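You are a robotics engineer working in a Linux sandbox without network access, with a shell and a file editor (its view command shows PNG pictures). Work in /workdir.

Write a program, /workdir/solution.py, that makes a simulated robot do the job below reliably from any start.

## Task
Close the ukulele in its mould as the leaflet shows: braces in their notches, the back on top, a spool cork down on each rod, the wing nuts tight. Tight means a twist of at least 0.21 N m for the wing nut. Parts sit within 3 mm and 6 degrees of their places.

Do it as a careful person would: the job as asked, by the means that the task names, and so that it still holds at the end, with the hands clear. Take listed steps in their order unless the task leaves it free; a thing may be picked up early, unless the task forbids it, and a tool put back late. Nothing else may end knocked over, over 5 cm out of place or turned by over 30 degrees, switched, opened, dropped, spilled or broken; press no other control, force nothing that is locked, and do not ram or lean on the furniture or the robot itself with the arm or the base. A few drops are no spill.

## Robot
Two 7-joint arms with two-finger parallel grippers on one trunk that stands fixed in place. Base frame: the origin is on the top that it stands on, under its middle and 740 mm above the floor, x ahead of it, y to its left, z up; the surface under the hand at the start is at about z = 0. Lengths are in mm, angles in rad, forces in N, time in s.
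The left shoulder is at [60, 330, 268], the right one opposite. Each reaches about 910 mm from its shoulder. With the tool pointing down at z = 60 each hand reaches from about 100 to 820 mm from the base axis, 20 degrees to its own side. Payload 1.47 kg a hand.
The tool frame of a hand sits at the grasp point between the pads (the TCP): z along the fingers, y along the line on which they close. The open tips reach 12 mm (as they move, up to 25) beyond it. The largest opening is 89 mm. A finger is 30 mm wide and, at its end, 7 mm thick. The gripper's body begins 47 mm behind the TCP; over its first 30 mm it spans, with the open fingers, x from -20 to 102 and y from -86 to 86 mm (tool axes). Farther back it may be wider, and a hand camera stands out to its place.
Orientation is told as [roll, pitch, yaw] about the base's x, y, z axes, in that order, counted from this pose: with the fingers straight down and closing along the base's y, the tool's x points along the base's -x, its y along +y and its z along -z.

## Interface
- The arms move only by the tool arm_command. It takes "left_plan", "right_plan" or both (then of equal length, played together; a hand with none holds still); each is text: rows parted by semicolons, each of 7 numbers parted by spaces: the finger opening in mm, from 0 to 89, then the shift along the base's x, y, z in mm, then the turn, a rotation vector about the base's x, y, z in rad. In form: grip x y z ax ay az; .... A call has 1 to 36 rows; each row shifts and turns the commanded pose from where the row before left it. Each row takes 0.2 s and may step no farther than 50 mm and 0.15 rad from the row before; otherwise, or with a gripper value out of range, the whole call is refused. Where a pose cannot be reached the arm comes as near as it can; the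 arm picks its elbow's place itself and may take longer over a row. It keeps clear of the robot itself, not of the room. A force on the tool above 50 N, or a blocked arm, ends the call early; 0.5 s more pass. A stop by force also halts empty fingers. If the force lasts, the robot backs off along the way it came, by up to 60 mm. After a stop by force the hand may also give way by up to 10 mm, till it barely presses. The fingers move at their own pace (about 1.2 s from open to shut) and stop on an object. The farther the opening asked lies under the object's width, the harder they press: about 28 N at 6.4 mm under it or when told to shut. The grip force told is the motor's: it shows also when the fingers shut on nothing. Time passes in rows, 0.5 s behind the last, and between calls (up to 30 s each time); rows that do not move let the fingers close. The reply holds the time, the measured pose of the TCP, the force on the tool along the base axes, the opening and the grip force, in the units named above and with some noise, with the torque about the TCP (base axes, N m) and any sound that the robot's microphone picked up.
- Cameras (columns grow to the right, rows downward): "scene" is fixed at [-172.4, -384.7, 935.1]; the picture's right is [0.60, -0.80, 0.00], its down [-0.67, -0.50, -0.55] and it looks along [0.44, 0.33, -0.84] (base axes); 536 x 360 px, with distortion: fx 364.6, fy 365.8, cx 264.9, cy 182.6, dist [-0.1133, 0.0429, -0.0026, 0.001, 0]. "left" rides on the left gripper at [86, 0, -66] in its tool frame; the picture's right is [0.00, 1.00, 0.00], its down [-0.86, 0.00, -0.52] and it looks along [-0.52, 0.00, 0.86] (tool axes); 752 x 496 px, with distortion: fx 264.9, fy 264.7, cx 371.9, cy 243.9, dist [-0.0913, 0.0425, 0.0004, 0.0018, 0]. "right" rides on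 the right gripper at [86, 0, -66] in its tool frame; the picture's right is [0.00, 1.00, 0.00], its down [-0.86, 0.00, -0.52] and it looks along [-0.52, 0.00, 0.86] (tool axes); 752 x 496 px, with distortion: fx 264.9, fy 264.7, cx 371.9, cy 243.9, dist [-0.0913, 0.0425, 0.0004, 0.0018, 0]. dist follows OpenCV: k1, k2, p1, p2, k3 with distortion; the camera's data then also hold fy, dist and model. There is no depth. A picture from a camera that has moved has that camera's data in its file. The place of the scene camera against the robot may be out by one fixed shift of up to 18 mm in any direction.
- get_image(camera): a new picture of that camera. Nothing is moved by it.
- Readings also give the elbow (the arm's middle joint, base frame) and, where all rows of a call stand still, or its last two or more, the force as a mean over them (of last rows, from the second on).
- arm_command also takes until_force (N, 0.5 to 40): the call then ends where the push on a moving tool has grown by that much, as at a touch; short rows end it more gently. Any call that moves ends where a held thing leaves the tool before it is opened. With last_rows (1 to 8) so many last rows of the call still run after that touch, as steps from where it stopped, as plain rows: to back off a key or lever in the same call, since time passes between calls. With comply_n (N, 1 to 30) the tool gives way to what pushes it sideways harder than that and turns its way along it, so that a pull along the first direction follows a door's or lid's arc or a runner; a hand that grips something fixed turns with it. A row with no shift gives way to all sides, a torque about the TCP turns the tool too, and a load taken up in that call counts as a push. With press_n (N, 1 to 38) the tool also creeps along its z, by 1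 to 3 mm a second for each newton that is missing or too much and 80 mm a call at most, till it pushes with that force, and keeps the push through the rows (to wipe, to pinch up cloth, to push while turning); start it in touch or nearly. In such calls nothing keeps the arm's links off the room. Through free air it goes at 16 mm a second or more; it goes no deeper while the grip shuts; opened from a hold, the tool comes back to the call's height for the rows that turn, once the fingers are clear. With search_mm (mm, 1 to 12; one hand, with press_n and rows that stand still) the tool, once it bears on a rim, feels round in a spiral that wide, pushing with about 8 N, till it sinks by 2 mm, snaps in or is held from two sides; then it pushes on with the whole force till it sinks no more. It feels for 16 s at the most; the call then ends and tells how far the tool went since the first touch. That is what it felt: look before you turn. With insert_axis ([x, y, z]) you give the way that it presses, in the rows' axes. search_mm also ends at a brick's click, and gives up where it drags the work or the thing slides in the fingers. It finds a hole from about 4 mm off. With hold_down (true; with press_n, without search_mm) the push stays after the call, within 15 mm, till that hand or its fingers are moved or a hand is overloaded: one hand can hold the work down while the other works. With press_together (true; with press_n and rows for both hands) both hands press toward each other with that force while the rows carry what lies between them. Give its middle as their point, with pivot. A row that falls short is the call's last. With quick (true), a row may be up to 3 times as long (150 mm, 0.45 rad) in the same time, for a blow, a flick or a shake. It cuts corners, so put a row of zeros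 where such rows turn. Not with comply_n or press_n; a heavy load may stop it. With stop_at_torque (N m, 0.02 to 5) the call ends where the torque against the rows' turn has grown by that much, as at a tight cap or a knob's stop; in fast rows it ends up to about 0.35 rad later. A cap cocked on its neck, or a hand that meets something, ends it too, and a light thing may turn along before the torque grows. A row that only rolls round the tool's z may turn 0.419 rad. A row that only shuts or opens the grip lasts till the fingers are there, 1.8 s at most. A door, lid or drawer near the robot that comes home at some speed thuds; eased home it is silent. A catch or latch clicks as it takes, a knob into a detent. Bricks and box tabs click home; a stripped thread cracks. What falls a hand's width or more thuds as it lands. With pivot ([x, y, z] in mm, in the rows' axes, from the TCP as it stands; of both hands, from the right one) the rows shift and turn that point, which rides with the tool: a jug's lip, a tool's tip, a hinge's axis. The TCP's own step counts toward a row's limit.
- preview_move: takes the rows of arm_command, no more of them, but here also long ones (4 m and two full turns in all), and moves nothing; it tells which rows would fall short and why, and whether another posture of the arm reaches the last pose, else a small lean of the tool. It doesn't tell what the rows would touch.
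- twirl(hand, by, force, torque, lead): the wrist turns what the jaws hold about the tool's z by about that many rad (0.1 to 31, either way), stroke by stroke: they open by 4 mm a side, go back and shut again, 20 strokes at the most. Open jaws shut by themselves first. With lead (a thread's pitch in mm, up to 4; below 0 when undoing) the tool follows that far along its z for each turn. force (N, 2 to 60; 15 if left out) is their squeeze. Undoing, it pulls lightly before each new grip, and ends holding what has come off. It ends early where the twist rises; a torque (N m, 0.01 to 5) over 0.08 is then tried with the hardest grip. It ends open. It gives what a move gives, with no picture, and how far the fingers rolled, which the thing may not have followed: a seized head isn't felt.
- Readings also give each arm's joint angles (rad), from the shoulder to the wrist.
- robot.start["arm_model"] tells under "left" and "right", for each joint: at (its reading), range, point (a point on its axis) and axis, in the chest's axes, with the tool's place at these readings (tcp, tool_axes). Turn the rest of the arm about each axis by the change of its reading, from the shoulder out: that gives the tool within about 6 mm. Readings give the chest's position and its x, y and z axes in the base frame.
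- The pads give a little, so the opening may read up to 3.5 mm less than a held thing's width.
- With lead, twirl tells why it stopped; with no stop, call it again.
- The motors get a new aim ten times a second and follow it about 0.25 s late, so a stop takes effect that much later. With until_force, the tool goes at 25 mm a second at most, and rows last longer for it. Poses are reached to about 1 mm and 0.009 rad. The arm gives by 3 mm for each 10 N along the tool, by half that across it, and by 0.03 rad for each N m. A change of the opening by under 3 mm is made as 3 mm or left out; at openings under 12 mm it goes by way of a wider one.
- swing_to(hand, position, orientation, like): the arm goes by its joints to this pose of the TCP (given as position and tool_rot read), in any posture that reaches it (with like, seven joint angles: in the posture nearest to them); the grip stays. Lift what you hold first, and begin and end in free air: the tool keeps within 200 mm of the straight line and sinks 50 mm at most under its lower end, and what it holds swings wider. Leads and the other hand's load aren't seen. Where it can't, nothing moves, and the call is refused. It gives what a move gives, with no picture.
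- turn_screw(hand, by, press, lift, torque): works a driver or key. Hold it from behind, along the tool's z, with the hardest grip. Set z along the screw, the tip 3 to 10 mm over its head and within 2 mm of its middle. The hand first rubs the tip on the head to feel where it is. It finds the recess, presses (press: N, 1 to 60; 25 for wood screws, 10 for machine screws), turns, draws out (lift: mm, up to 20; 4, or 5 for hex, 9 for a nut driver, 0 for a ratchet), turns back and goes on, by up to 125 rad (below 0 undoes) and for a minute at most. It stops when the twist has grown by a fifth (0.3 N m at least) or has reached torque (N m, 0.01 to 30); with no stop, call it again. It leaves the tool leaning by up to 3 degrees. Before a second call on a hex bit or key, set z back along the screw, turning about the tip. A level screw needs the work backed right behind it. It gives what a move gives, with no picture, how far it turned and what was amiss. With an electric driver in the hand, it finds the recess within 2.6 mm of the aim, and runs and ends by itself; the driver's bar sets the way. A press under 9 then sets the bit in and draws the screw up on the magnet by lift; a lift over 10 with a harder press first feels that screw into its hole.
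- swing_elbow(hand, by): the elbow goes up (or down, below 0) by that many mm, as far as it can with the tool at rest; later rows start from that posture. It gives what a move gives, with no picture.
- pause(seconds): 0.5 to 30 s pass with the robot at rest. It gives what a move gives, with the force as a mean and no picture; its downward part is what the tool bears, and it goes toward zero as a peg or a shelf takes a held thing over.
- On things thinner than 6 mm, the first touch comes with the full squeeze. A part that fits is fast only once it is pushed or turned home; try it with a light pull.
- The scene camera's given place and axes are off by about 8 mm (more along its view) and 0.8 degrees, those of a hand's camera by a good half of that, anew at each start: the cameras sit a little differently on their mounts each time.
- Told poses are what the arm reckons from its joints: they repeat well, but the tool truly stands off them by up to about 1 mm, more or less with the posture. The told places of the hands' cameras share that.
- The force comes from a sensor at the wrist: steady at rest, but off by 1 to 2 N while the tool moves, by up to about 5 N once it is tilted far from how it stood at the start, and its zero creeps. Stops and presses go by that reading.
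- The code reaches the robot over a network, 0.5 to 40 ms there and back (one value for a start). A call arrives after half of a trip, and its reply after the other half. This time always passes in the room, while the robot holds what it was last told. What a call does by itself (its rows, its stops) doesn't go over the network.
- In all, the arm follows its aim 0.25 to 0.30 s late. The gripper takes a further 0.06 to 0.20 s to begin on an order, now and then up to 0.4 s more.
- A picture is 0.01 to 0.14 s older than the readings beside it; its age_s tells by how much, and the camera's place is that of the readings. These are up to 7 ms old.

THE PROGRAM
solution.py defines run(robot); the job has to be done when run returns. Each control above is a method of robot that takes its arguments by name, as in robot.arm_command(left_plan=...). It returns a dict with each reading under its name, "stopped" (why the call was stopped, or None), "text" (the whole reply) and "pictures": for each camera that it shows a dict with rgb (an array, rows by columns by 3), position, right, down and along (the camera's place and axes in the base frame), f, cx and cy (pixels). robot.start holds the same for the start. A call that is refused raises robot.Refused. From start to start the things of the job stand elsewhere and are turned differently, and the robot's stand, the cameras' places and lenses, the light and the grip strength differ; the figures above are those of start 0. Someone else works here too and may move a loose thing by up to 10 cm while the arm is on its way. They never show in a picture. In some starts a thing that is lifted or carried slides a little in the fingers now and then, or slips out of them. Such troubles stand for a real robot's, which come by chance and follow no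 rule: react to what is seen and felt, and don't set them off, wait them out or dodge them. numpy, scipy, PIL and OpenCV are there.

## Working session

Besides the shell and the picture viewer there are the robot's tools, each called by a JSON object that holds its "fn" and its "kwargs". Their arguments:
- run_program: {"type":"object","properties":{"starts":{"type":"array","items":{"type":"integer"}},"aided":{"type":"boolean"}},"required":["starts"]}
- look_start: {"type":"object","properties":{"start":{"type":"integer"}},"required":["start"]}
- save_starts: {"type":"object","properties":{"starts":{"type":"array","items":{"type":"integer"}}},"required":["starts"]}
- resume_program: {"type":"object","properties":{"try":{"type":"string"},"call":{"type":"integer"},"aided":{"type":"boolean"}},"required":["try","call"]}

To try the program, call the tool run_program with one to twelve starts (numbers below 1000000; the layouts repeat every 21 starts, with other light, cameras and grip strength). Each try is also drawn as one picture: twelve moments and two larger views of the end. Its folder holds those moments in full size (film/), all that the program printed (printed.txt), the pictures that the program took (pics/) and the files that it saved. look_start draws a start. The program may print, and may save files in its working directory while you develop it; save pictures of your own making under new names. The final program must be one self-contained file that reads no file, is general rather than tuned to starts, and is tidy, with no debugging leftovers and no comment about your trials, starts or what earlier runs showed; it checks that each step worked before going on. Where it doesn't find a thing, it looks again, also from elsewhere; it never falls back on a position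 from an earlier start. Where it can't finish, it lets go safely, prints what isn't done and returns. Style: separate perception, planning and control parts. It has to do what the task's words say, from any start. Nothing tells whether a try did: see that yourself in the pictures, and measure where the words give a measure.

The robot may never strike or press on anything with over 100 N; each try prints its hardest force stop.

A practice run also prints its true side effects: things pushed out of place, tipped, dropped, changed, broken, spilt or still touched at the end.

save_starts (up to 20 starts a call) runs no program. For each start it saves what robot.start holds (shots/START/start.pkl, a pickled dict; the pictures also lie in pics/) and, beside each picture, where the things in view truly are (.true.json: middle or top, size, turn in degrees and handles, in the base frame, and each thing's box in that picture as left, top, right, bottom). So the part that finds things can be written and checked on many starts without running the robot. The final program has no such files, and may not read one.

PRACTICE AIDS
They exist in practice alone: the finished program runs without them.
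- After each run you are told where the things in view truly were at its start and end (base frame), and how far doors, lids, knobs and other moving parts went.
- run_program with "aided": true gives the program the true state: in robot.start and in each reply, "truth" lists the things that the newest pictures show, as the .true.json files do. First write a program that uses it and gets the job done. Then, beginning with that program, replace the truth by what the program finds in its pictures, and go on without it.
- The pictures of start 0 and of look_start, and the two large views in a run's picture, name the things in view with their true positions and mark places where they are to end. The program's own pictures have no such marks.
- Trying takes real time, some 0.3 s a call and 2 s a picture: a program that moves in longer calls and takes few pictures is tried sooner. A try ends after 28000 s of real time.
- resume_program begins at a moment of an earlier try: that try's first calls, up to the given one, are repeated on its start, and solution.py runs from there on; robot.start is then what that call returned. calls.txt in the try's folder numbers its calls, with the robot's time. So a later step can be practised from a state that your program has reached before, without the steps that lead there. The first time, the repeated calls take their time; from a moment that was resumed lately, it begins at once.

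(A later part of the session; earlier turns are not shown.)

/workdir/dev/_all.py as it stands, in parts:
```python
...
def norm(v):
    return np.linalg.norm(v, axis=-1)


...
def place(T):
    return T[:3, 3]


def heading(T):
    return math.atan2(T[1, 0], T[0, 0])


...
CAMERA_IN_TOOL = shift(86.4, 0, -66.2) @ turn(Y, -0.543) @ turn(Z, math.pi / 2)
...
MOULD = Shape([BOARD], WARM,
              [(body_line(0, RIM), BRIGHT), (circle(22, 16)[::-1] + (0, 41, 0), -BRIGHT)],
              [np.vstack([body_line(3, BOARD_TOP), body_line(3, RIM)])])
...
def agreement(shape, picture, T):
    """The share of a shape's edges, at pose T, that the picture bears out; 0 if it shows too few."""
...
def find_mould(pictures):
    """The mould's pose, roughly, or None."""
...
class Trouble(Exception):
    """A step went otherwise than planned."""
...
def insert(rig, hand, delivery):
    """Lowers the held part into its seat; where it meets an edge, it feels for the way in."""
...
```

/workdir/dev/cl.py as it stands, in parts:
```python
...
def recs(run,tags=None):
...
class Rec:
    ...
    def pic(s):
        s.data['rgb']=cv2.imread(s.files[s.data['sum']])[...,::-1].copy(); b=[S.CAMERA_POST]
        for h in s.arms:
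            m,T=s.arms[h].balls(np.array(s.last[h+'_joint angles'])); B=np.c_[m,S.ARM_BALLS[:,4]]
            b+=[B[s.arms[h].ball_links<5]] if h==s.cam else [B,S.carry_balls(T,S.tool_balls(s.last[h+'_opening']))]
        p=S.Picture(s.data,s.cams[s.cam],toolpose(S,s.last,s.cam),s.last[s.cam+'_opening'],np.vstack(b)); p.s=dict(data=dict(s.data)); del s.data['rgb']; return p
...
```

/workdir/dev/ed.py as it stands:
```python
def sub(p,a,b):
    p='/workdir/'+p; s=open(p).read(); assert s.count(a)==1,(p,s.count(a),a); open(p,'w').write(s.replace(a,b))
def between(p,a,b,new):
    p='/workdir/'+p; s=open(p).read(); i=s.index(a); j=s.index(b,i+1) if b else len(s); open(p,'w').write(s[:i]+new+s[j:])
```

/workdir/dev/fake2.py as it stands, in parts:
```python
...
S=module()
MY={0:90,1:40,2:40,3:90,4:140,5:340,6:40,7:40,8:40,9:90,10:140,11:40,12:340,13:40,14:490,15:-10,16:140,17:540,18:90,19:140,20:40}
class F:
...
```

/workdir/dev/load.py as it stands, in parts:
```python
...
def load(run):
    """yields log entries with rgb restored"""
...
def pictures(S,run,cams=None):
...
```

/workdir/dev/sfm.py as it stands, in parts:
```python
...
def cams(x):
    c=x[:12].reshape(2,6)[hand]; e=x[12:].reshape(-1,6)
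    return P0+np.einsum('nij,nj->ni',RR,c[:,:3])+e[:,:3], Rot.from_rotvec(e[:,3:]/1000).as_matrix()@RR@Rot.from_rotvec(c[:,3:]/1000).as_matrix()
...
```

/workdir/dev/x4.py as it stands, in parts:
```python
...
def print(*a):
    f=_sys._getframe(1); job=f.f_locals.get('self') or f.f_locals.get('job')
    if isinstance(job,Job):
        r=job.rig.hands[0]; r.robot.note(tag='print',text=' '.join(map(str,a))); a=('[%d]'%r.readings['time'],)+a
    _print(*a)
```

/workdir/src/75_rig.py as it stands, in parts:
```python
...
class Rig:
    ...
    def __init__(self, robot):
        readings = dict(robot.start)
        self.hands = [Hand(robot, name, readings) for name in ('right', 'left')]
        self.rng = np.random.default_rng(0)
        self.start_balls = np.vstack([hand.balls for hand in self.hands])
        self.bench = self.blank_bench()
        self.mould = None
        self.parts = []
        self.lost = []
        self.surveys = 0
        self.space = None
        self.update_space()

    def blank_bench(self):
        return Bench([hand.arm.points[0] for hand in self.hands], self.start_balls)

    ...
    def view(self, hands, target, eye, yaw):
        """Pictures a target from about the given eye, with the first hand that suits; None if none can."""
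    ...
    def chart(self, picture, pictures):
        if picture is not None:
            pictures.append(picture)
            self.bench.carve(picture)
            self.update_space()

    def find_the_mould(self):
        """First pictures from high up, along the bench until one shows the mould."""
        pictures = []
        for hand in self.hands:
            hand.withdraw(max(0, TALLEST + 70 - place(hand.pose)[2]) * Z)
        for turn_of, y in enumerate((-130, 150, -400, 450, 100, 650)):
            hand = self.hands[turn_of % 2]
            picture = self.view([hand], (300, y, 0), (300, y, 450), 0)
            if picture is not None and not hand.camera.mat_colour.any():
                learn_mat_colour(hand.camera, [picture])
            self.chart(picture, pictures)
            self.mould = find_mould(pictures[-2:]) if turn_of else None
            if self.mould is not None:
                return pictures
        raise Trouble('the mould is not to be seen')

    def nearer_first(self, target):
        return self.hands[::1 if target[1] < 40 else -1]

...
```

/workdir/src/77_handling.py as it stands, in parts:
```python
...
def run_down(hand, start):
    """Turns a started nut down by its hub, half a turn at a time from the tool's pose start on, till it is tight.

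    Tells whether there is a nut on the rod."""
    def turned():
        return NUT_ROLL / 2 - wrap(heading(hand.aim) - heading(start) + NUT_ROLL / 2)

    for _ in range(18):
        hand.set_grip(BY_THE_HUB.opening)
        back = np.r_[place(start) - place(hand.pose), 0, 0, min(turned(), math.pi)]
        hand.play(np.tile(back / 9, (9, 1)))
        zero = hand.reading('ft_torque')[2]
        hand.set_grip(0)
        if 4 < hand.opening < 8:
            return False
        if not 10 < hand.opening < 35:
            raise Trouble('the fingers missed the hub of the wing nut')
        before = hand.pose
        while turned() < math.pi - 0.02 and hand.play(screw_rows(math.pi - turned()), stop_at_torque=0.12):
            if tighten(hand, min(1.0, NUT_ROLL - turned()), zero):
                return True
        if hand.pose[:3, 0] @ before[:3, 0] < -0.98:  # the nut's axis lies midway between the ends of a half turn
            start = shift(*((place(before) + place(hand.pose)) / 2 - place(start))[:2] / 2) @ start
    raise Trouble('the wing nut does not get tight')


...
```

```bash
cd /workdir && export OMP_NUM_THREADS=1 OPENBLAS_NUM_THREADS=1; cat > dev/t1.py <<'E'
import sys; sys.path.insert(0,'dev')
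from cl import *
from fake2 import MY
import load; S=sys.modules['sv'].S
for run in sys.argv[1:]:
    run=run[5:]
    if not os.path.exists(f'runs/{run}/log.pkl'): continue
    n=int(run.split('start')[1])%21; true=np.array([308 if n in(0,15) else 358,MY[n],0])
    R=recs(run,['view']); V=[r for r in R if r.snap is None]; snap=[l[1]['snap'] for l in V[0].L if l[1].get('tag')=='snap'][0]
    ag={h:[round(S.agreement(S.MOULD,r.pic(),snap['mould']),2) for r in V[-8:] if r.cam==h] for h in('left','right')}
    for h in('left','right'): c=V[0].cams[h]; c.mount=S.CAMERA_IN_TOOL.copy(); c.frame=np.eye(4)
    o=[]
    for r in V:
        p=r.pic()
        if S.norm((S.place(p.pose)-true)[:2])<140: m=S.find_mould([p]); o.append('%d:%s'%(S.place(p.pose)[2],None if m is None else '%.0f%s'%(S.norm(S.place(m)-true),'F'*(abs(S.heading(m))>1))))
    print(run,(S.place(snap['mould'])-true).round(1),ag,' '.join(o),flush=True)
E
(python3 dev/t1.py runs/019* > v/pa.txt 2>&1 & python3 dev/t1.py runs/017* > v/pb.txt 2>&1; wait); cat v/pa.txt v/pb.txt
```

```text
019_start60 [ -0.2 -49.7   0. ] {'left': [0.91, 0.89, 0.9, 0.93], 'right': [0.93, 0.92, 0.92, 0.93]} 449:51 430:52 300:55 300:52 300:44 300:48 299:51 299:52 299:48 300:48
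019_start61 [-0.1 -0.3  0. ] {'left': [0.83, 0.85, 0.84, 0.89], 'right': [0.94, 0.95, 0.97, 0.96]} 450:3 430:3 299:3 299:3 299:3 299:4 300:4 301:4 300:3 300:4
019_start64 [0.5 0.3 0. ] {'left': [0.88, 0.9, 0.85, 0.87], 'right': [0.85, 0.87, 0.84, 0.87]} 449:6 429:2 299:5 299:5 300:4 300:5 299:1 300:1 300:2 300:1
019_start74 [0.1 0.2 0. ] {'left': [0.96, 0.97, 0.95, 0.96], 'right': [0.97, 0.97, 0.97, 0.97]} 449:9 430:5 300:9 300:9 300:8 299:9 299:5 299:5 300:5 300:4
019_start75 [-0.6 -0.3  0. ] {'left': [0.94, 0.91, 0.94, 0.95], 'right': [0.93, 0.94, 0.92, 0.94]} 431:2 299:3 300:4 300:2 300:3 299:3 299:3 299:3 300:3
019_start76 [0.  0.3 0. ] {'left': [0.94, 0.94, 0.92, 0.96], 'right': [0.88, 0.92, 0.81, 0.92]} 450:7 429:2 299:6 300:6 299:6 299:7 300:2 299:3 300:2 300:1
019_start78 [-0.3 -0.3  0. ] {'left': [0.95, 0.94, 0.96, 0.96], 'right': [0.95, 0.96, 0.94, 0.93]} 429:6 299:7 299:6 299:5 300:5 299:5 299:6 300:6 299:4
019_start79 [-0.8 -0.1  0. ] {'left': [0.95, 0.95, 0.97, 0.96], 'right': [0.96, 0.95, 0.88, 0.96]} 449:5 429:6 299:6 300:6 299:6 300:6 300:3 300:4 300:5 299:5
019_start80 [ -0.2 -55.5   0. ] {'left': [0.28, 0.27, 0.3, 0.27], 'right': [0.19, 0.24, 0.21, 0.17]} 429:6 299:4 300:4 299:4 300:5 300:6
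017_start43 [ 0.4 -0.5  0. ] {'left': [0.71, 0.84, 0.76, 0.85], 'right': [0.92, 0.91, 0.87, 0.88]} 450:2 430:4 299:1 300:1 299:0 299:1 299:4 299:5 299:5 299:4
017_start44 [-0.3  0.1  0. ] {'left': [0.91, 0.91, 0.94, 0.89], 'right': [0.91, 0.93, 0.93, 0.91]} 449:3 429:7 299:1 300:2 299:2 299:1 299:6 299:6 299:6 299:6
017_start45 [ -0.8 -50.2   0. ] {'left': [0.91, 0.89, 0.9, 0.9], 'right': [0.94, 0.94, 0.95, 0.95]} 450:48 430:54 300:45 299:49 299:56 299:52 300:47 300:53 300:54 299:48
017_start46 [0.3 1.4 0. ] {'left': [0.96, 0.91, 0.88, 0.87], 'right': [0.97, 0.95, 0.95, 0.95]} 449:7 429:6 299:4 300:6 299:7 299:6 300:2 300:3 300:3 299:3
017_start47 [1.  1.2 0. ] {'left': [0.72, 0.82, 0.68, 0.7], 'right': [0.95, 0.94, 0.93, 0.92]} 429:7 300:7 299:6 299:3 299:6 299:2 299:3 300:2 299:2
017_start48 [ 0.7 -0.7  0. ] {'left': [0.94, 0.96, 0.94, 0.92], 'right': [0.95, 0.95, 0.95, 0.94]} 449:3 429:6 300:3 299:2 299:2 300:3 299:6 299:7 300:5 300:5
017_start49 [0.1 0.1 0. ] {'left': [0.93, 0.93, 0.94, 0.93], 'right': [0.94, 0.93, 0.94, 0.94]} 449:2 430:3 300:2 300:2 300:2 299:1 300:4 300:3 299:4 300:5
017_start50 [0.  0.1 0. ] {'left': [0.96, 0.94, 0.95, 0.97], 'right': [0.97, 0.95, 0.95, 0.95]} 449:4 429:4 299:2 299:3 299:2 300:2 300:4 300:5 299:5 300:4
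017_start51 [ -0.2 -50.1   0. ] {'left': [0.96, 0.95, 0.93, 0.95], 'right': [0.95, 0.96, 0.94, 0.95]} 449:43 429:55 299:48 299:44 299:53 300:56 300:45 299:53 300:55 300:46
017_start52 [-0.  -0.1  0. ] {'left': [0.93, 0.91, 0.91, 0.9], 'right': [0.93, 0.92, 0.92, 0.93]} 449:2 429:2 299:2 299:2 299:2 300:1 300:2 300:2 300:3 299:2
```

```bash
cd /workdir && export OMP_NUM_THREADS=1 OPENBLAS_NUM_THREADS=1; python3 - <<'E'
import sys; sys.path.insert(0,'dev')
from ed import *
sub('src/75_rig.py',"""            if self.mould is not None:
                return pictures
        raise Trouble('the mould is not to be seen')
""","""            if self.mould is not None and self.confirm_mould(pictures):
                return pictures
        raise Trouble('the mould is not to be seen')

    def confirm_mould(self, pictures):
        \"\"\"Finds the mould again from right above, since a far view can mistake its place.\"\"\"
        for _ in range(3):
            guess = place(self.mould)
            self.chart(self.view(self.nearer_first(guess), guess, guess + (-30, 0, 430), 0), pictures)
            self.mould = find_mould(pictures[-1:])
            if self.mould is None or norm(place(self.mould) - guess) < 25:
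                break
        return self.mould is not None
""")
sub('src/75_rig.py',"""        self.bench = self.blank_bench()
        for picture in pictures:
""","""        if np.median([agreement(MOULD, picture, self.mould) for picture in pictures[-8:]]) < 0.45:
            raise Trouble('the pictures do not agree on where the mould is')
        self.bench = self.blank_bench()
        for picture in pictures:
""")
sub('dev/fake2.py',"MY={0:90,1:40,2:40,3:90,4:140,5:340,6:40,7:40,8:40,9:90,10:140,11:40,12:340,13:40,14:490,15:-10,16:140,17:540,18:90,","MY={0:90,1:40,2:40,3:40,4:140,5:340,6:40,7:40,8:40,9:40,10:140,11:40,12:340,13:40,14:490,15:-10,16:140,17:540,18:40,")
E
python3 dev/lg.py 019_start61 1170 1225 | cut -c1-150; python3 dev/lg.py 019_start74 1080 1097 | cut -c1-150
```

```text
1172.1 l arm 9 g42 d[ 0.3 -5.8  0.1] a3.13  -> [349.8  -6.9 121.3] y-1.59 o42.0 F[ 0.7 -1.6 -0.2] Tz-0.03 
1173.7 l arm 1 g0 d[0. 0. 0.] a0.00  -> [352.7  -7.  122. ] y-1.60 o22.4 F[ 5.4 -2.6 -0.6] Tz-0.13 
1175.3 l arm 8 g0 d[ 0.   0.  -0.5] a-3.12 stop_=0.12 -> [347.   -8.7 120.3] y-2.78 o0.0 F[ 0.2 -1.7 -0.2] Tz-0.01  the held thing left the tool; the 
1176.0 l arm 1 g0 d[ 0.  0. -0.] a-0.20  -> [346.9  -8.5 120. ] y-2.98 o0.0 F[ 0.6 -0.5 -0.5] Tz0.01 
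1176.8 l arm 1 g0 d[ 0.  0. -0.] a-0.20  -> [347.1  -8.4 119.9] y3.10 o0.0 F[ 0.1 -0.7 -0.4] Tz0.01 
1177.5 l arm 1 g0 d[ 0.  0. -0.] a-0.20  -> [347.1  -8.5 120. ] y2.90 o0.0 F[ 0.3 -0.8 -0.1] Tz0.00 
1178.2 l arm 1 g0 d[ 0.  0. -0.] a-0.20  -> [346.9  -8.8 119.9] y2.70 o0.0 F[ 0.1 -0.9 -0.6] Tz0.00 
1179.1 l arm 1 g0 d[ 0.  0. -0.] a-0.20  -> [347.2  -8.4 120.3] y2.50 o0.0 F[ 0.5 -0.6 -0.8] Tz0.01 
1180.3 l arm 3 g0 d[ 0.   0.  -0.1] a-0.93 stop_=0.12 -> [345.7  -8.7 119.7] y1.57 o0.0 F[-3.  -0.6  0.5] Tz0.05 
1181.8 l arm 1 g42 d[0. 0. 0.] a0.00  -> [347.   -8.1 121.1] y1.58 o42.8 F[-0.4  0.6  2. ] Tz0.05 
1184.8 l arm 9 g42 d[ 6.4  7.2 -2.5] a3.14  -> [358.   -0.5 119. ] y-1.56 o40.0 F[ 9.1 -0.6 -0.9] Tz-0.06 
1186.1 l arm 1 g0 d[0. 0. 0.] a0.00  -> [369.3  -0.2 127.9] y-1.56 o10.4 F[23.3  3.2  9.2] Tz-0.23 
1187.6 l arm 8 g0 d[ 0.   0.  -0.5] a-3.15 stop_=0.12 -> [353.9  -4.5 128.3] y-2.83 o10.0 F[ 1.5 -0.3  1.5] Tz-0.01  the torque grew by the amount ask
1188.3 l arm 1 g0 d[ 0.  0. -0.] a-0.20  -> [351.5  -3.8 128.4] y-3.03 o10.0 F[-3.3  2.7  4.6] Tz0.10 
1189.1 l arm 1 g0 d[ 0.  0. -0.] a-0.20  -> [350.8  -2.2 128.5] y3.06 o10.0 F[-5.5  6.5  7.1] Tz0.12 
1189.8 l arm 1 g0 d[ 0.  0. -0.] a-0.20  -> [351.8  -0.4 128.7] y2.86 o9.6 F[-3.7  8.2  7.1] Tz0.06 
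1190.6 l arm 1 g0 d[ 0.  0. -0.] a-0.20  -> [353.4   0.7 129. ] y2.66 o8.8 F[ 0.  11.5  8.2] Tz0.03 
1191.3 l arm 1 g0 d[ 0.  0. -0.] a-0.20  -> [355.    1.7 128.7] y2.46 o7.6 F[ 1.5 12.4  6.6] Tz0.03 
1192.6 l arm 3 g0 d[ 0.   0.  -0.1] a-0.88 stop_=0.12 -> [352.7   3.4 128.9] y1.82 o7.2 F[ 1.4 -2.  -0.3] Tz-0.02  the torque grew by the amount asked
1193.3 l arm 1 g0 d[ 0.  0. -0.] a-0.20  -> [351.6   4.7 128.9] y1.62 o7.2 F[-1.5  1.6  1.7] Tz0.04 
1194.0 l arm 1 g0 d[ 0.  0. -0.] a-0.20  -> [351.    5.9 129. ] y1.42 o6.8 F[-3.4  3.1  3.3] Tz0.07 
1194.8 l arm 1 g0 d[ 0.  0. -0.] a-0.20  -> [350.6   7.  128.9] y1.22 o6.8 F[-4.5  6.5  4.9] Tz0.06 
1195.5 l arm 1 g0 d[ 0.  0. -0.] a-0.20  -> [350.8   8.5 128.9] y1.02 o6.8 F[-6.9  9.9  6.6] Tz0.11 
1196.5 l arm 1 g0 d[ 0.  0. -0.] a-0.20  -> [350.8   9.6 128.9] y0.82 o6.8 F[-6.1 11.3  6.3] Tz0.08 
1198.2 l arm 1 g42 d[0. 0. 0.] a0.00  -> [350.5   9.6 129.6] y0.82 o42.8 F[-0.6 -0.2  1.5] Tz0.01 
1200.6 l arm 9 g42 d[  2.9 -10.5 -11. ] a3.14  -> [356.6  -6.3 121.8] y-2.32 o44.4 F[0.  3.1 8.2] Tz-0.04 
1202.1 l arm 1 g0 d[0. 0. 0.] a0.00  -> [353.6  -9.8 125.9] y-2.32 o0.0 F[-8.1  0.4 16.9] Tz0.13 
1202   !! Trying again: the fingers missed the hub of the wing nut
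1204.5 l arm 1 g42 d[0. 0. 0.] a0.00  -> [354.2 -10.6 126.8] y-2.32 o42.8 F[ 2.7 -2.1 -0.2] Tz-0.04 
1206.9 l arm 5 g42 d[ 0.6 -0.8 45.9] a0.00 until=15 -> [356.1  -8.1 164.7] y-2.33 o42.4 F[ 0.1 -0.7 -0.6] Tz-0.01 
1208.0 r arm 1 g42 d[0. 0. 0.] a0.00  -> [ 440.4 -330.1  397.5] y3.14 o41.6 F[-0.3  1.3 -0.1] Tz-0.01 
1211.0 l swi  -> [439.9 330.5 398.3] y-3.14 o42.4 F[ 0.4 -0.7 -0.5] Tz0.00 
1213.7 r swi  -> [357.6   8.3 214.2] y-0.52 o41.6 F[-0.2  0.9  0.3] Tz0.00 
1214.9 r arm 3 g42 d[  0.1   0.7 -60. ] a-0.00  -> [357.3   9.8 155.2] y-0.52 o41.6 F[0.  1.  0.3] Tz0.00 
1217.4 r arm 10 g42 d[  0.   0. -35.] a0.00 until=4 -> [357.9   9.3 119. ] y-0.53 o41.6 F[-0.1  1.1  0.3] Tz0.00 
1219.8 r arm 9 g42 d[ 0.1 -0.1  0.4] a0.00  -> [357.9   9.3 119.2] y-0.53 o41.6 F[-0.1  1.3  0.2] Tz0.00 
1221.1 r arm 1 g0 d[0. 0. 0.] a0.00  -> [358.5   9.6 119.6] y-0.53 o12.8 F[2.2 3.3 0.3] Tz0.02 
1223.2 r arm 8 g0 d[ 0.   0.  -0.5] a-3.14 stop_=0.12 -> [357.8   9.8 119.2] y2.61 o12.8 F[0.  4.3 1.8] Tz0.02 
1224.4 r arm 1 g42 d[0. 0. 0.] a0.00  -> [357.8   9.1 118.4] y2.61 o42.0 F[-0.3  1.2  0.1] Tz0.00 
1080.0 r arm 1 g0 d[0. 0. 0.] a0.00  -> [444.5 -30.8 119.8] y-2.16 o22.4 F[-27.6 -13.3  12.1] Tz0.40 
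1080.7 r arm 1 g0 d[0. 0. 0.] a0.00  -> [444.5 -30.7 119.8] y-2.16 o22.4 F[-28.  -13.5  12.3] Tz0.41 
1081.5 r arm 1 g0 d[0. 0. 0.] a0.00  -> [444.5 -30.7 119.8] y-2.16 o22.4 F[-27.6 -13.1  12.1] Tz0.40 
1082.2 r arm 1 g0 d[0. 0. 0.] a0.00  -> [444.5 -30.7 119.7] y-2.16 o22.4 F[-27.7 -13.2  12.3] Tz0.41 
1083.0 r arm 1 g0 d[ 0.  0. -0.] a-0.06  -> [443.3 -30.5 119.3] y-2.22 o22.4 F[-28.8 -12.4  12.6] Tz0.41 
1083.7 r arm 1 g0 d[0. 0. 0.] a0.00  -> [443.3 -30.5 119.3] y-2.22 o22.4 F[-28.8 -12.4  12.6] Tz0.41 
1084.5 r arm 1 g0 d[0. 0. 0.] a0.00  -> [443.3 -30.5 119.3] y-2.22 o22.4 F[-28.8 -12.2  12.6] Tz0.42 
1085.2 r arm 1 g0 d[0. 0. 0.] a0.00  -> [443.4 -30.4 119.3] y-2.22 o22.4 F[-28.9 -12.4  12.7] Tz0.41 
1086.0 r arm 1 g0 d[0. 0. 0.] a0.00  -> [443.3 -30.4 119.3] y-2.22 o22.4 F[-28.8 -12.2  12.5] Tz0.37 
1086.7 r arm 1 g0 d[ 0.  0. -0.] a-0.06  -> [442.8 -30.  119.3] y-2.28 o22.4 F[-32.  -13.1  14.1] Tz0.43 
1087.5 r arm 1 g0 d[0. 0. 0.] a0.00  -> [442.8 -30.  119.2] y-2.28 o22.4 F[-31.9 -13.3  14.1] Tz0.41 
1088.2 r arm 1 g0 d[0. 0. 0.] a0.00  -> [442.8 -30.  119.2] y-2.28 o22.4 F[-31.7 -13.   13.8] Tz0.41 
1089.0 r arm 1 g0 d[0. 0. 0.] a0.00  -> [442.8 -30.  119.2] y-2.28 o22.4 F[-32.  -13.2  14.3] Tz0.43 
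1089.7 r arm 1 g0 d[0. 0. 0.] a0.00  -> [442.8 -30.  119.2] y-2.28 o22.4 F[-31.7 -13.   13.8] Tz0.41 
1091.1 r arm 4 g0 d[ 0.   0.  -0.2] a-1.38 stop_=0.12 -> [445.7 -14.3 119.2] y2.62 o12.7 F[-14.9  19.4  -0.1] Tz0.05 
1092.8 r arm 1 g42 d[0. 0. 0.] a0.00  -> [445.7 -14.  119.2] y2.62 o42.0 F[-0.6  0.4 -0.2] Tz-0.02 
1095.2 r arm 9 g42 d[ 6.8 -2.3 -0.7] a3.14  -> [464.6 -30.9 119. ] y-0.54 o42.0 F[-0.6  0.7 -0.2] Tz-0.02 
1096.8 r arm 1 g0 d[0. 0. 0.] a0.00  -> [464.9 -31.  119.2] y-0.54 o0.0 F[-0.6  0.6 -0.2] Tz-0.01 
1097   !! Trying again: the fingers missed the hub of the wing nut
```

```bash
cd /workdir && export OMP_NUM_THREADS=1 OPENBLAS_NUM_THREADS=1; python3 dev/lg.py 019_start61 1128 1172 | cut -c1-130; python3 dev/lg.py 019_start74 1025 1078 | cut -c1-130 | grep -v "d\[0. 0. 0.\] a0.00.*o22"
```

```text
1130.6 l arm 8 g0 d[ 0.   0.  -0.5] a-3.14 stop_=0.12 -> [358.   11.  116.7] y1.57 o12.8 F[-1.8 10.7  2.8] Tz0.03 
1132.4 l arm 1 g42 d[0. 0. 0.] a0.00  -> [357.9  11.  116.7] y1.57 o41.6 F[ 0.2 -0.7 -0.4] Tz0.01 
1134.9 l arm 9 g42 d[-0.  -2.2  1.9] a3.14  -> [357.8   3.8 119.8] y-1.57 o41.6 F[-0.1 -0.9 -0.2] Tz0.00 
1136.5 l arm 1 g0 d[0. 0. 0.] a0.00  -> [357.9   3.8 119.7] y-1.57 o12.8 F[ 0.3 -0.7 -0.3] Tz-0.02 
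1138.1 l arm 8 g0 d[ 0.   0.  -0.5] a-3.14 stop_=0.12 -> [353.1   6.6 119.6] y-2.67 o12.8 F[ 0.  -0.6 -0.3] Tz-0.01  the torque gr
1138.9 l arm 1 g0 d[ 0.  0. -0.] a-0.20  -> [352.6   7.6 119.5] y-2.88 o12.8 F[-0.9  1.4  0.5] Tz0.02 
1139.6 l arm 1 g0 d[ 0.  0. -0.] a-0.20  -> [352.5   8.6 119.4] y-3.07 o12.8 F[-3.5  5.5  2.9] Tz0.03 
1140.4 l arm 1 g0 d[ 0.  0. -0.] a-0.20  -> [352.8   9.6 119.3] y3.02 o12.8 F[-3.   5.9  2.3] Tz0.08 
1141.2 l arm 1 g0 d[ 0.  0. -0.] a-0.20  -> [353.   10.5 119.4] y2.82 o12.8 F[-2.7  8.7  3.4] Tz0.08 
1142.0 l arm 1 g0 d[ 0.  0. -0.] a-0.20  -> [353.   11.3 119.4] y2.62 o12.8 F[-1.9  9.9  3.4] Tz0.08 
1143.1 l arm 3 g0 d[ 0.   0.  -0.2] a-1.04 stop_=0.12 -> [357.2  14.2 119. ] y1.59 o13.2 F[ 4.6 14.1  2.4] Tz0.06 
1144.9 l arm 1 g42 d[0. 0. 0.] a0.00  -> [357.2  14.3 118.9] y1.59 o42.0 F[ 0.  -0.6 -0.4] Tz0.01 
1147.2 l arm 9 g42 d[ 0.5 -5.4 -0.3] a3.12  -> [354.4   1.2 119.4] y-1.58 o42.0 F[ 0.3 -0.5 -0.4] Tz0.00 
1148.8 l arm 1 g0 d[0. 0. 0.] a0.00  -> [358.1   0.9 120.3] y-1.58 o12.8 F[ 6.5 -1.4 -0.3] Tz-0.07 
1150.0 l arm 8 g0 d[ 0.   0.  -0.5] a-3.13 stop_=0.12 -> [351.8   3.2 120.1] y-2.41 o12.8 F[ 0.8 -0.8 -0.1] Tz-0.01  the torque gr
1150.7 l arm 1 g0 d[ 0.  0. -0.] a-0.20  -> [350.6   4.4 120. ] y-2.61 o12.8 F[-3.   3.1  2.1] Tz0.07 
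1151.5 l arm 1 g0 d[ 0.  0. -0.] a-0.20  -> [349.6   5.7 119.7] y-2.81 o12.8 F[-4.8  4.8  3.3] Tz0.08 
1152.2 l arm 1 g0 d[ 0.  0. -0.] a-0.20  -> [349.4   7.5 119.9] y-3.00 o12.8 F[-7.6 10.2  6.3] Tz0.13 
1153.0 l arm 1 g0 d[ 0.  0. -0.] a-0.20  -> [349.3   8.9 119.9] y3.08 o12.8 F[-7.2 12.4  6.5] Tz0.15 
1153.7 l arm 1 g0 d[ 0.  0. -0.] a-0.20  -> [349.4  10.8 119.8] y2.88 o13.2 F[-7.8 15.7  8.2] Tz0.16 
1155.0 l arm 4 g0 d[ 0.   0.  -0.2] a-1.30 stop_=0.12 -> [357.2  13.7 118.5] y1.59 o13.2 F[ 7.7 18.6  1.5] Tz0.09 
1156.8 l arm 1 g42 d[0. 0. 0.] a0.00  -> [357.3  13.8 118.4] y1.59 o42.0 F[ 0.2 -0.5 -0.4] Tz0.00 
1159.2 l arm 9 g42 d[ 0.4 -5.7  0.2] a3.12  -> [351.8  -2.2 119.6] y-1.58 o42.0 F[ 0.1 -0.4 -0.3] Tz0.00 
1160.7 l arm 1 g0 d[0. 0. 0.] a0.00  -> [357.7  -3.4 121.5] y-1.59 o12.8 F[10.7 -4.2 -0.4] Tz-0.13 
1161.9 l arm 8 g0 d[ 0.   0.  -0.5] a-3.13 stop_=0.12 -> [349.8  -1.1 121.1] y-2.28 o12.8 F[-0.4 -0.1 -0.2] Tz0.03  the torque gre
1162.6 l arm 1 g0 d[ 0.  0. -0.] a-0.20  -> [347.6   0.6 120.7] y-2.48 o12.8 F[-4.2  3.1  2.7] Tz0.09 
1163.5 l arm 1 g0 d[ 0.  0. -0.] a-0.20  -> [346.5   2.7 120.8] y-2.68 o12.8 F[-7.9  8.9  6.7] Tz0.19 
1164.3 l arm 1 g0 d[ 0.  0. -0.] a-0.20  -> [345.5   5.1 120.7] y-2.88 o12.8 F[-11.1  14.5   9.2] Tz0.25 
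1165.0 l arm 1 g0 d[ 0.  0. -0.] a-0.20  -> [345.4   7.2 121. ] y-3.08 o12.8 F[-13.5  19.   11.7] Tz0.30 
1166.0 l arm 1 g0 d[ 0.  0. -0.] a-0.18  -> [345.7   9.4 120.4] y3.03 o13.2 F[-12.9  21.6  11. ] Tz0.31 
1167.8 l arm 4 g0 d[ 0.   0.  -0.2] a-1.46 stop_=0.12 -> [357.2  11.8 118.6] y1.58 o12.8 F[11.7 21.  -0.3] Tz0.09 
1169.6 l arm 1 g42 d[0. 0. 0.] a0.00  -> [357.3  11.9 118.5] y1.58 o42.0 F[ 0.2 -0.6 -0.2] Tz0.01 
1026.1 r arm 12 g0 d[  0.   0. -29.] a0.00 until=3 -> [449.1 -15.4 135.6] y-0.52 o2.8 F[-0.7  0.4  0.3] Tz0.00  the force on the t
1028.6 r arm 9 g0 d[ 0.   0.  -1.3] a-3.14  -> [447.2 -14.2 135.1] y2.62 o2.8 F[-6.2  0.   3.8] Tz0.00 
1029.4 r arm 1 g0 d[0.  0.  3.8] a0.00  -> [447.1 -14.3 135.1] y2.62 o2.8 F[-2.4  2.2 -3.9] Tz0.00 
1030.1 r arm 1 g0 d[ 0.  0. -3.] a0.00  -> [447.1 -14.3 135.1] y2.62 o2.8 F[-4.7  0.3  1.6] Tz-0.01 
1032.0 r arm 1 g42 d[0. 0. 0.] a0.00  -> [447.1 -14.3 135. ] y2.62 o42.0 F[-0.6  0.4 -0.1] Tz-0.01 
1034.4 r arm 9 g42 d[  1.5  -0.7 -16.5] a3.14  -> [451.4 -16.4 118.3] y-0.52 o42.0 F[-0.7  0.4 -0.1] Tz-0.01 
1036.0 r arm 1 g0 d[0. 0. 0.] a0.00  -> [451.  -16.4 119. ] y-0.52 o13.6 F[-1.2 -0.2  0.3] Tz0.00 
1038.5 r arm 8 g0 d[ 0.   0.  -0.5] a-3.14 stop_=0.12 -> [447.1 -13.9 117.7] y2.62 o12.7 F[-9.2  1.4  2.3] Tz0.00 
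1040.3 r arm 1 g42 d[0. 0. 0.] a0.00  -> [447.1 -13.9 117.8] y2.62 o41.6 F[-0.6  0.4 -0.1] Tz-0.02 
1042.6 r arm 9 g42 d[ 1.7 -1.2  0.7] a3.14  -> [452.8 -17.3 118.5] y-0.52 o41.6 F[-0.7  0.4 -0.3] Tz-0.02 
1044.2 r arm 1 g0 d[0. 0. 0.] a0.00  -> [452.8 -17.5 118.4] y-0.53 o12.7 F[-1.1  0.1 -0.2] Tz0.03 
1047.1 r arm 8 g0 d[ 0.   0.  -0.5] a-3.14 stop_=0.12 -> [444.4 -12.5 117.2] y2.63 o12.7 F[-15.7   2.5   2.5] Tz0.00 
1048.9 r arm 1 g42 d[0. 0. 0.] a0.00  -> [444.4 -12.4 117.2] y2.63 o42.0 F[-0.4  0.5 -0.2] Tz-0.01 
1051.3 r arm 9 g42 d[ 4.3 -2.6  1.3] a3.13  -> [457.4 -19.9 118.6] y-0.53 o42.0 F[-0.8  0.6  0.1] Tz-0.01 
1052.6 r arm 1 g0 d[0. 0. 0.] a0.00  -> [457.6 -20.3 119.2] y-0.54 o32.8 F[-1.  -1.3  0.2] Tz0.04 
1053.7 r arm 8 g0 d[ 0.   0.  -0.5] a-3.13 stop_=0.12 -> [454.4 -23.7 118.8] y-0.96 o32.8 F[-0.8 -1.   0. ] Tz-0.02  the torque gr
1054.5 r arm 1 g0 d[ 0.  0. -0.] a-0.20  -> [452.7 -24.9 118.8] y-1.16 o32.8 F[-5.3 -3.3  1.7] Tz0.08 
1055.3 r arm 1 g0 d[ 0.  0. -0.] a-0.20  -> [450.7 -25.5 118.7] y-1.36 o32.8 F[-10.2  -6.4   4.4] Tz0.14 
1056.0 r arm 1 g0 d[ 0.  0. -0.] a-0.20  -> [448.3 -25.8 118.6] y-1.56 o32.8 F[-13.4  -7.6   6. ] Tz0.14 
1056.9 r arm 1 g0 d[ 0.  0. -0.] a-0.20  -> [446.5 -24.9 118.2] y-1.75 o32.8 F[-19.2  -8.8   8.4] Tz0.20 
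1057.6 r arm 1 g0 d[ 0.  0. -0.] a-0.20  -> [446.8 -19.6 118.1] y-1.95 o30.4 F[-9.   6.3 -0.3] Tz0.07 
1059.2 r arm 5 g0 d[ 0.   0.  -0.3] a-1.71 stop_=0.12 -> [445.7 -13.6 118.8] y2.62 o12.7 F[-13.1  12.4   0.3] Tz0.04 
1060.7 r arm 1 g42 d[0. 0. 0.] a0.00  -> [445.6 -13.4 118.8] y2.62 o42.0 F[-0.4  0.4 -0.2] Tz-0.01 
1063.1 r arm 9 g42 d[ 4.6 -2.6 -0.3] a3.14  -> [458.9 -25.9 117.7] y-0.54 o42.0 F[-0.4  0.6 -0.1] Tz0.00 
1065.7 r arm 8 g0 d[ 0.   0.  -0.5] a-3.12 stop_=0.12 -> [457.9 -29.6 120. ] y-1.30 o22.0 F[ 0.  -1.3  0.4] Tz-0.01  the torque gr
1066.4 r arm 1 g0 d[ 0.  0. -0.] a-0.20  -> [455.  -31.1 120.4] y-1.50 o22.0 F[-5.3 -6.8  4. ] Tz0.14 
1067.2 r arm 1 g0 d[ 0.  0. -0.] a-0.20  -> [451.8 -32.1 120.1] y-1.70 o22.0 F[-14.4 -10.9   7.9] Tz0.30 
1067.9 r arm 1 g0 d[ 0.  0. -0.] a-0.18  -> [449.  -32.4 120. ] y-1.86 o22.0 F[-19.6 -13.7  10.7] Tz0.37 
1071.7 r arm 1 g0 d[ 0.  0. -0.] a-0.14  -> [446.9 -31.9 120. ] y-2.00 o22.0 F[-24.1 -14.1  12.3] Tz0.41 
1075.4 r arm 1 g0 d[ 0.  0. -0.] a-0.08  -> [445.6 -31.4 119.8] y-2.08 o22.4 F[-25.9 -13.2  11.7] Tz0.42 
```

```bash
cd /workdir && export OMP_NUM_THREADS=1 OPENBLAS_NUM_THREADS=1; grep -n -A24 "^def run_down" bak/src_ctx8/77_handling.py; cat > dev/rd.py <<'E'
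"""rd.py PREFIX: the strokes of each nut: position after the back stroke against the rod, peak side force"""
import sys,pickle,glob,numpy as np
np.set_printoptions(precision=1,suppress=True,linewidth=220)
RODS = np.array([(72.3, 78.3), (-72.3, 78.3), (90.7, -55.3), (-90.7, -55.3), (0, -131.2)])
for d in sorted(glob.glob(f'/workdir/runs/{sys.argv[1]}*/log.pkl')):
    L=pickle.load(open(d,'rb')); cur=[]; snap=None; out=[]
    for name,kw,r,_ in L+[('swing_to',{},{},0)]:
        if name=='note' and kw['tag']=='snap': snap=kw['snap']
        if name=='swing_to' and cur: out.append(cur); cur=[]
        if name!='arm_command' or 'refused' in r or not snap: continue
        h='left' if 'left_plan' in kw else 'right'; R=np.array([x.split() for x in kw[h+'_plan'].split(';')],float)
        p=np.array(r[h+'_position'])+snap['hands'][h][2][:3,3]; rods=RODS@snap['mould'][:2,:2].T+snap['mould'][:2,3]; e=p[:2]-rods; e=e[np.linalg.norm(e,axis=1).argmin()]
        if R[0,0]==42 and len(R)==9 and p[2]>105 and np.linalg.norm(e)<30: cur.append([r['time'],h,np.linalg.norm(e),0,0,0])
        elif cur and R[0,0]==0: c=cur[-1]; c[3]=max(c[3],np.linalg.norm(r[h+'_contact_force'][:2])); c[4]=r[h+'_ft_torque'][2]; c[5]=r[h+'_opening']
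    print(d.split('/')[-2])
    for c in out: print('  %.0f %s n%d'%(c[0][0],c[0][1][0],len(c)),' '.join('%.1f/%.0f'%(x[2],x[3]) for x in c),'T %.2f o %.1f'%(c[-1][4],c[-1][5]))
E
python3 dev/rd.py 017 | head -40
```

```text
198:def run_down(hand, start):
199-    """Turns a started nut down by its hub, half a turn at a time from the tool's pose start on, till it is tight."""
200-    def turned():
201-        return NUT_ROLL / 2 - wrap(heading(hand.aim) - heading(start) + NUT_ROLL / 2)
202-
203-    for _ in range(18):
204-        hand.set_grip(BY_THE_HUB.opening)
205-        back = np.r_[place(start) - place(hand.aim), 0, 0, min(turned(), math.pi)]
206-        hand.play(np.tile(back / 9, (9, 1)))
207-        zero = hand.reading('ft_torque')[2]
208-        hand.set_grip(0)
209-        if not 10 < hand.opening < 35:
210-            raise Trouble('the wing nut is not between the fingers')
211-        before = hand.pose
212-        while turned() < math.pi - 0.02 and hand.play(screw_rows(math.pi - turned()), stop_at_torque=0.12):
213-            if tighten(hand, min(1.0, NUT_ROLL - turned()), zero):
214-                return
215-        if hand.pose[:3, 0] @ before[:3, 0] < -0.98:  # the nut's axis lies midway between the ends of a half turn
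216-            start = shift(*((place(before) + place(hand.pose)) / 2 - place(start))[:2] / 2) @ start
217-    raise Trouble('the wing nut does not get tight')
218-
219-
220-def screw_on(rig, hand, delivery):
221-    """Screws the held nut onto its rod, or goes on with one that is there."""
222-    seat, reach = delivery.seat, delivery.reach
017_start43
017_start44
  493 l n12 0.3/3 0.1/2 0.2/1 0.9/1 0.1/2 0.5/1 0.4/1 0.1/0 0.3/1 0.1/0 0.5/1 0.6/3 T 0.45 o 13.3
  656 l n12 0.8/3 1.1/1 1.3/3 1.4/3 1.3/2 1.2/1 1.5/1 1.7/3 1.6/3 1.6/3 1.5/3 1.3/2 T 0.30 o 13.3
  854 l n12 0.2/5 0.4/4 0.5/4 0.7/4 0.2/4 0.3/5 0.3/5 0.3/4 0.2/4 0.8/3 0.1/5 0.3/1 T 0.33 o 13.3
017_start45
  453 l n12 0.4/2 0.1/1 0.8/1 0.3/1 0.6/1 0.4/1 0.6/1 0.3/2 0.2/2 0.1/2 0.3/1 0.3/1 T 0.29 o 13.5
  608 l n12 0.8/2 0.8/4 0.4/4 0.5/3 0.5/3 0.3/3 0.5/2 0.4/3 0.3/3 0.4/3 0.3/3 0.8/1 T 0.02 o 2.9
  701 l n1 0.3/3 T 0.31 o 13.5
  775 r n12 0.5/2 0.0/2 0.3/3 0.4/3 0.5/3 0.3/3 0.2/2 0.2/3 0.1/3 0.4/4 0.3/3 0.7/0 T 0.05 o 2.9
  868 r n1 0.2/3 T 0.54 o 14.0
017_start46
017_start47
  489 l n12 0.8/6 0.5/3 0.6/2 0.8/2 0.2/3 0.9/3 0.3/2 0.6/3 0.9/1 1.0/3 0.7/3 0.7/2 T 0.41 o 13.2
  639 l n12 0.1/4 0.3/3 0.6/3 0.4/3 0.2/5 0.5/5 0.4/5 0.4/5 0.2/5 0.7/4 0.1/4 0.4/3 T 0.45 o 13.2
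  793 l n12 0.1/5 1.0/3 1.4/3 0.8/3 0.7/3 0.6/3 0.5/5 0.8/3 1.0/4 1.0/3 0.7/2 1.1/4 T 0.36 o 13.6
017_start48
017_start49
  487 l n12 0.6/4 0.7/4 0.5/4 0.6/4 0.9/4 0.5/4 0.8/4 0.4/3 0.7/4 0.8/1 0.5/4 0.9/3 T 0.38 o 13.6
  640 l n12 0.6/3 0.5/4 0.3/3 0.4/3 0.4/4 0.5/4 0.3/4 0.4/4 0.6/4 0.1/3 0.2/4 0.3/2 T 0.41 o 13.6
  786 r n12 0.5/4 1.1/4 0.4/3 0.6/3 0.5/4 0.7/3 0.7/4 0.8/4 0.3/3 0.9/4 0.4/4 0.7/1 T 0.34 o 13.6
  1008 r n12 1.3/3 0.4/3 0.4/3 0.4/1 0.6/3 0.9/3 0.4/3 0.8/4 0.2/3 0.0/3 0.4/3 0.6/3 T 0.47 o 13.6
  1173 l n12 0.1/1 0.0/1 0.2/1 0.1/1 0.7/1 0.4/1 0.0/1 0.6/1 0.3/1 0.1/1 0.4/1 0.3/1 T 0.35 o 13.6
017_start50
  509 l n12 0.4/3 0.8/4 0.8/1 0.7/3 0.2/3 0.8/3 0.3/2 0.1/3 0.7/3 0.6/3 0.7/2 0.5/2 T 0.43 o 13.2
017_start51
  570 r n12 0.7/4 0.4/3 0.5/4 0.4/4 0.3/3 0.4/3 0.3/1 0.2/3 0.2/4 0.1/3 0.4/3 0.5/3 T 0.36 o 13.6
  728 r n12 0.4/3 0.2/3 0.0/3 0.2/3 0.3/3 0.4/2 0.3/3 0.4/3 0.3/3 0.4/3 0.5/3 0.3/2 T 0.33 o 13.6
  882 l n12 0.4/2 0.3/3 0.2/1 0.7/4 0.7/2 0.5/1 0.4/2 0.6/2 0.6/2 0.7/2 0.6/3 0.4/1 T 0.33 o 13.6
  1042 r n12 0.4/3 0.5/3 0.1/3 0.3/3 0.9/3 0.3/3 0.5/1 0.4/3 0.5/3 0.4/3 0.9/3 0.7/1 T 0.38 o 13.6
  1226 r n12 0.3/1 1.1/1 0.2/1 1.0/2 0.9/2 1.0/2 0.9/2 1.1/1 0.2/1 1.2/1 0.7/2 0.5/2 T 0.40 o 13.6
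017_start52
  440 l n12 0.3/2 0.4/2 0.4/2 0.7/2 0.7/4 0.5/2 0.5/3 0.4/2 0.3/3 0.3/2 0.7/2 0.2/2 T 0.43 o 13.1
  600 l n11 0.7/0 0.8/1 0.7/0 0.3/0 0.4/1 0.6/2 0.7/1 1.0/0 0.7/1 0.7/0 1.0/4 T 0.00 o 2.9
  683 l n2 0.4/4 0.6/1 T 0.39 o 13.4
  759 l n12 0.2/1 0.4/1 0.3/1 0.6/1 0.4/2 0.4/1 0.6/1 0.6/1 0.2/0 0.3/1 0.7/1 0.4/2 T 0.39 o 13.1
```

```bash
cd /workdir && export OMP_NUM_THREADS=1 OPENBLAS_NUM_THREADS=1; python3 - <<'E'
import sys; sys.path.insert(0,'dev')
from ed import *
sub('src/77_handling.py',"place(start) - place(hand.pose), 0, 0","place(start) - place(hand.aim), 0, 0")
E
cat dev/gr.py dev/tru.py; python3 - <<'E'
import pickle
L=pickle.load(open('/workdir/runs/019_start75/log.pkl','rb'))
t=[x for l in L for x in l[2].get('truth') or [] if x['name']=='wing nut']; print(t[0]); print(t[-1])
E
```

```text
"""gr.py PATTERN: each nut move with its grasp and outcome"""
import sys,pickle,glob,numpy as np
np.set_printoptions(precision=1,suppress=True,linewidth=200)
for f in sorted(glob.glob(f'runs/{sys.argv[1]}*/log.pkl')):
    L=pickle.load(open(f,'rb')); t=0; cur=None; out=[]
    for name,kw,r,_ in L:
        t=r.get('time',t)
        if name=='note' and kw['tag']=='move':
            cur=None
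            if 'nut' in kw['what']:
                G=kw['grasp']; R=kw['reach']; cur=dict(t=t,what=kw['what'],y=G[:3,1],pitch=np.degrees(np.arcsin(R[2,0])),o=None,msg='',tilt=None); out.append(cur)
        elif cur and name=='note' and kw['tag']=='print': cur['msg']+=kw['text'][13:45]
        elif cur and name=='arm_command' and cur['o'] is None:
            h='left' if 'left_plan' in kw else 'right'
            if kw[h+'_plan'].startswith('0.0'): cur['o']=r[h+'_opening']
        elif cur and name=='get_image' and cur['tilt'] is None and r.get('truth'):
            th=r['truth']['things'] if isinstance(r['truth'],dict) else r['truth']; p=np.array(cur['what'].split('[')[1].split(']')[0].split(),float)
            c=[x for x in th if 'nut' in x['name']]
            if c: x=min(c,key=lambda x:np.linalg.norm(np.array(x['centre'][:2])-p)); cur['tilt']=x['tilt'],x['foot_top_z']
    print(f)
    for c in out:
        if ('carry' in c['what'] or c['msg']) and not (c['tilt'] and c['tilt'][0]==121 and not c['msg']): print(' %.0f %s y%s pitch %.0f o=%s %s %s'%(c['t'],c['what'][5:],c['y'],c['pitch'],c['o'],c['tilt'],c['msg']))
"""nt.py RUN: estimate against truth at each pick look"""
import sys; sys.path.insert(0,'dev')
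from cl import *
run=glob.glob(f'runs/{sys.argv[1]}*')[-1][5:]; name=sys.argv[2]; seen=set()
for r in recs(run,['pick']):
    if r.part and name in r.part.kind.name and r.truth:
        things=r.truth['things'] if isinstance(r.truth,dict) else r.truth
        p=S.place(r.part.pose); c=[t for t in things if name in t['name']]
        if not c: continue
        t=min(c,key=lambda t:np.linalg.norm(np.array(t['centre'][:2])-p[:2]))
        if r.held or id(r.move) not in seen: print('%.0f'%r.t,'HELD' if r.held else r.move['what'],{k:v for k,v in t.items() if k not in('name','box','size','handles')})
        seen.add(id(r.move))
{'name': 'wing nut', 'centre': [224.0, 38.0, 7.0], 'size': [33.0, 14.0, 17.0], 'yaw': 87.0, 'tilt': 90, 'foot_top_z': [0.0, 14.0]}
{'name': 'wing nut', 'centre': [430.0, 418.0, 99.0], 'size': [33.0, 14.0, 17.0], 'yaw': 96.0, 'tilt': 0, 'foot_top_z': [91.0, 108.0]}
```

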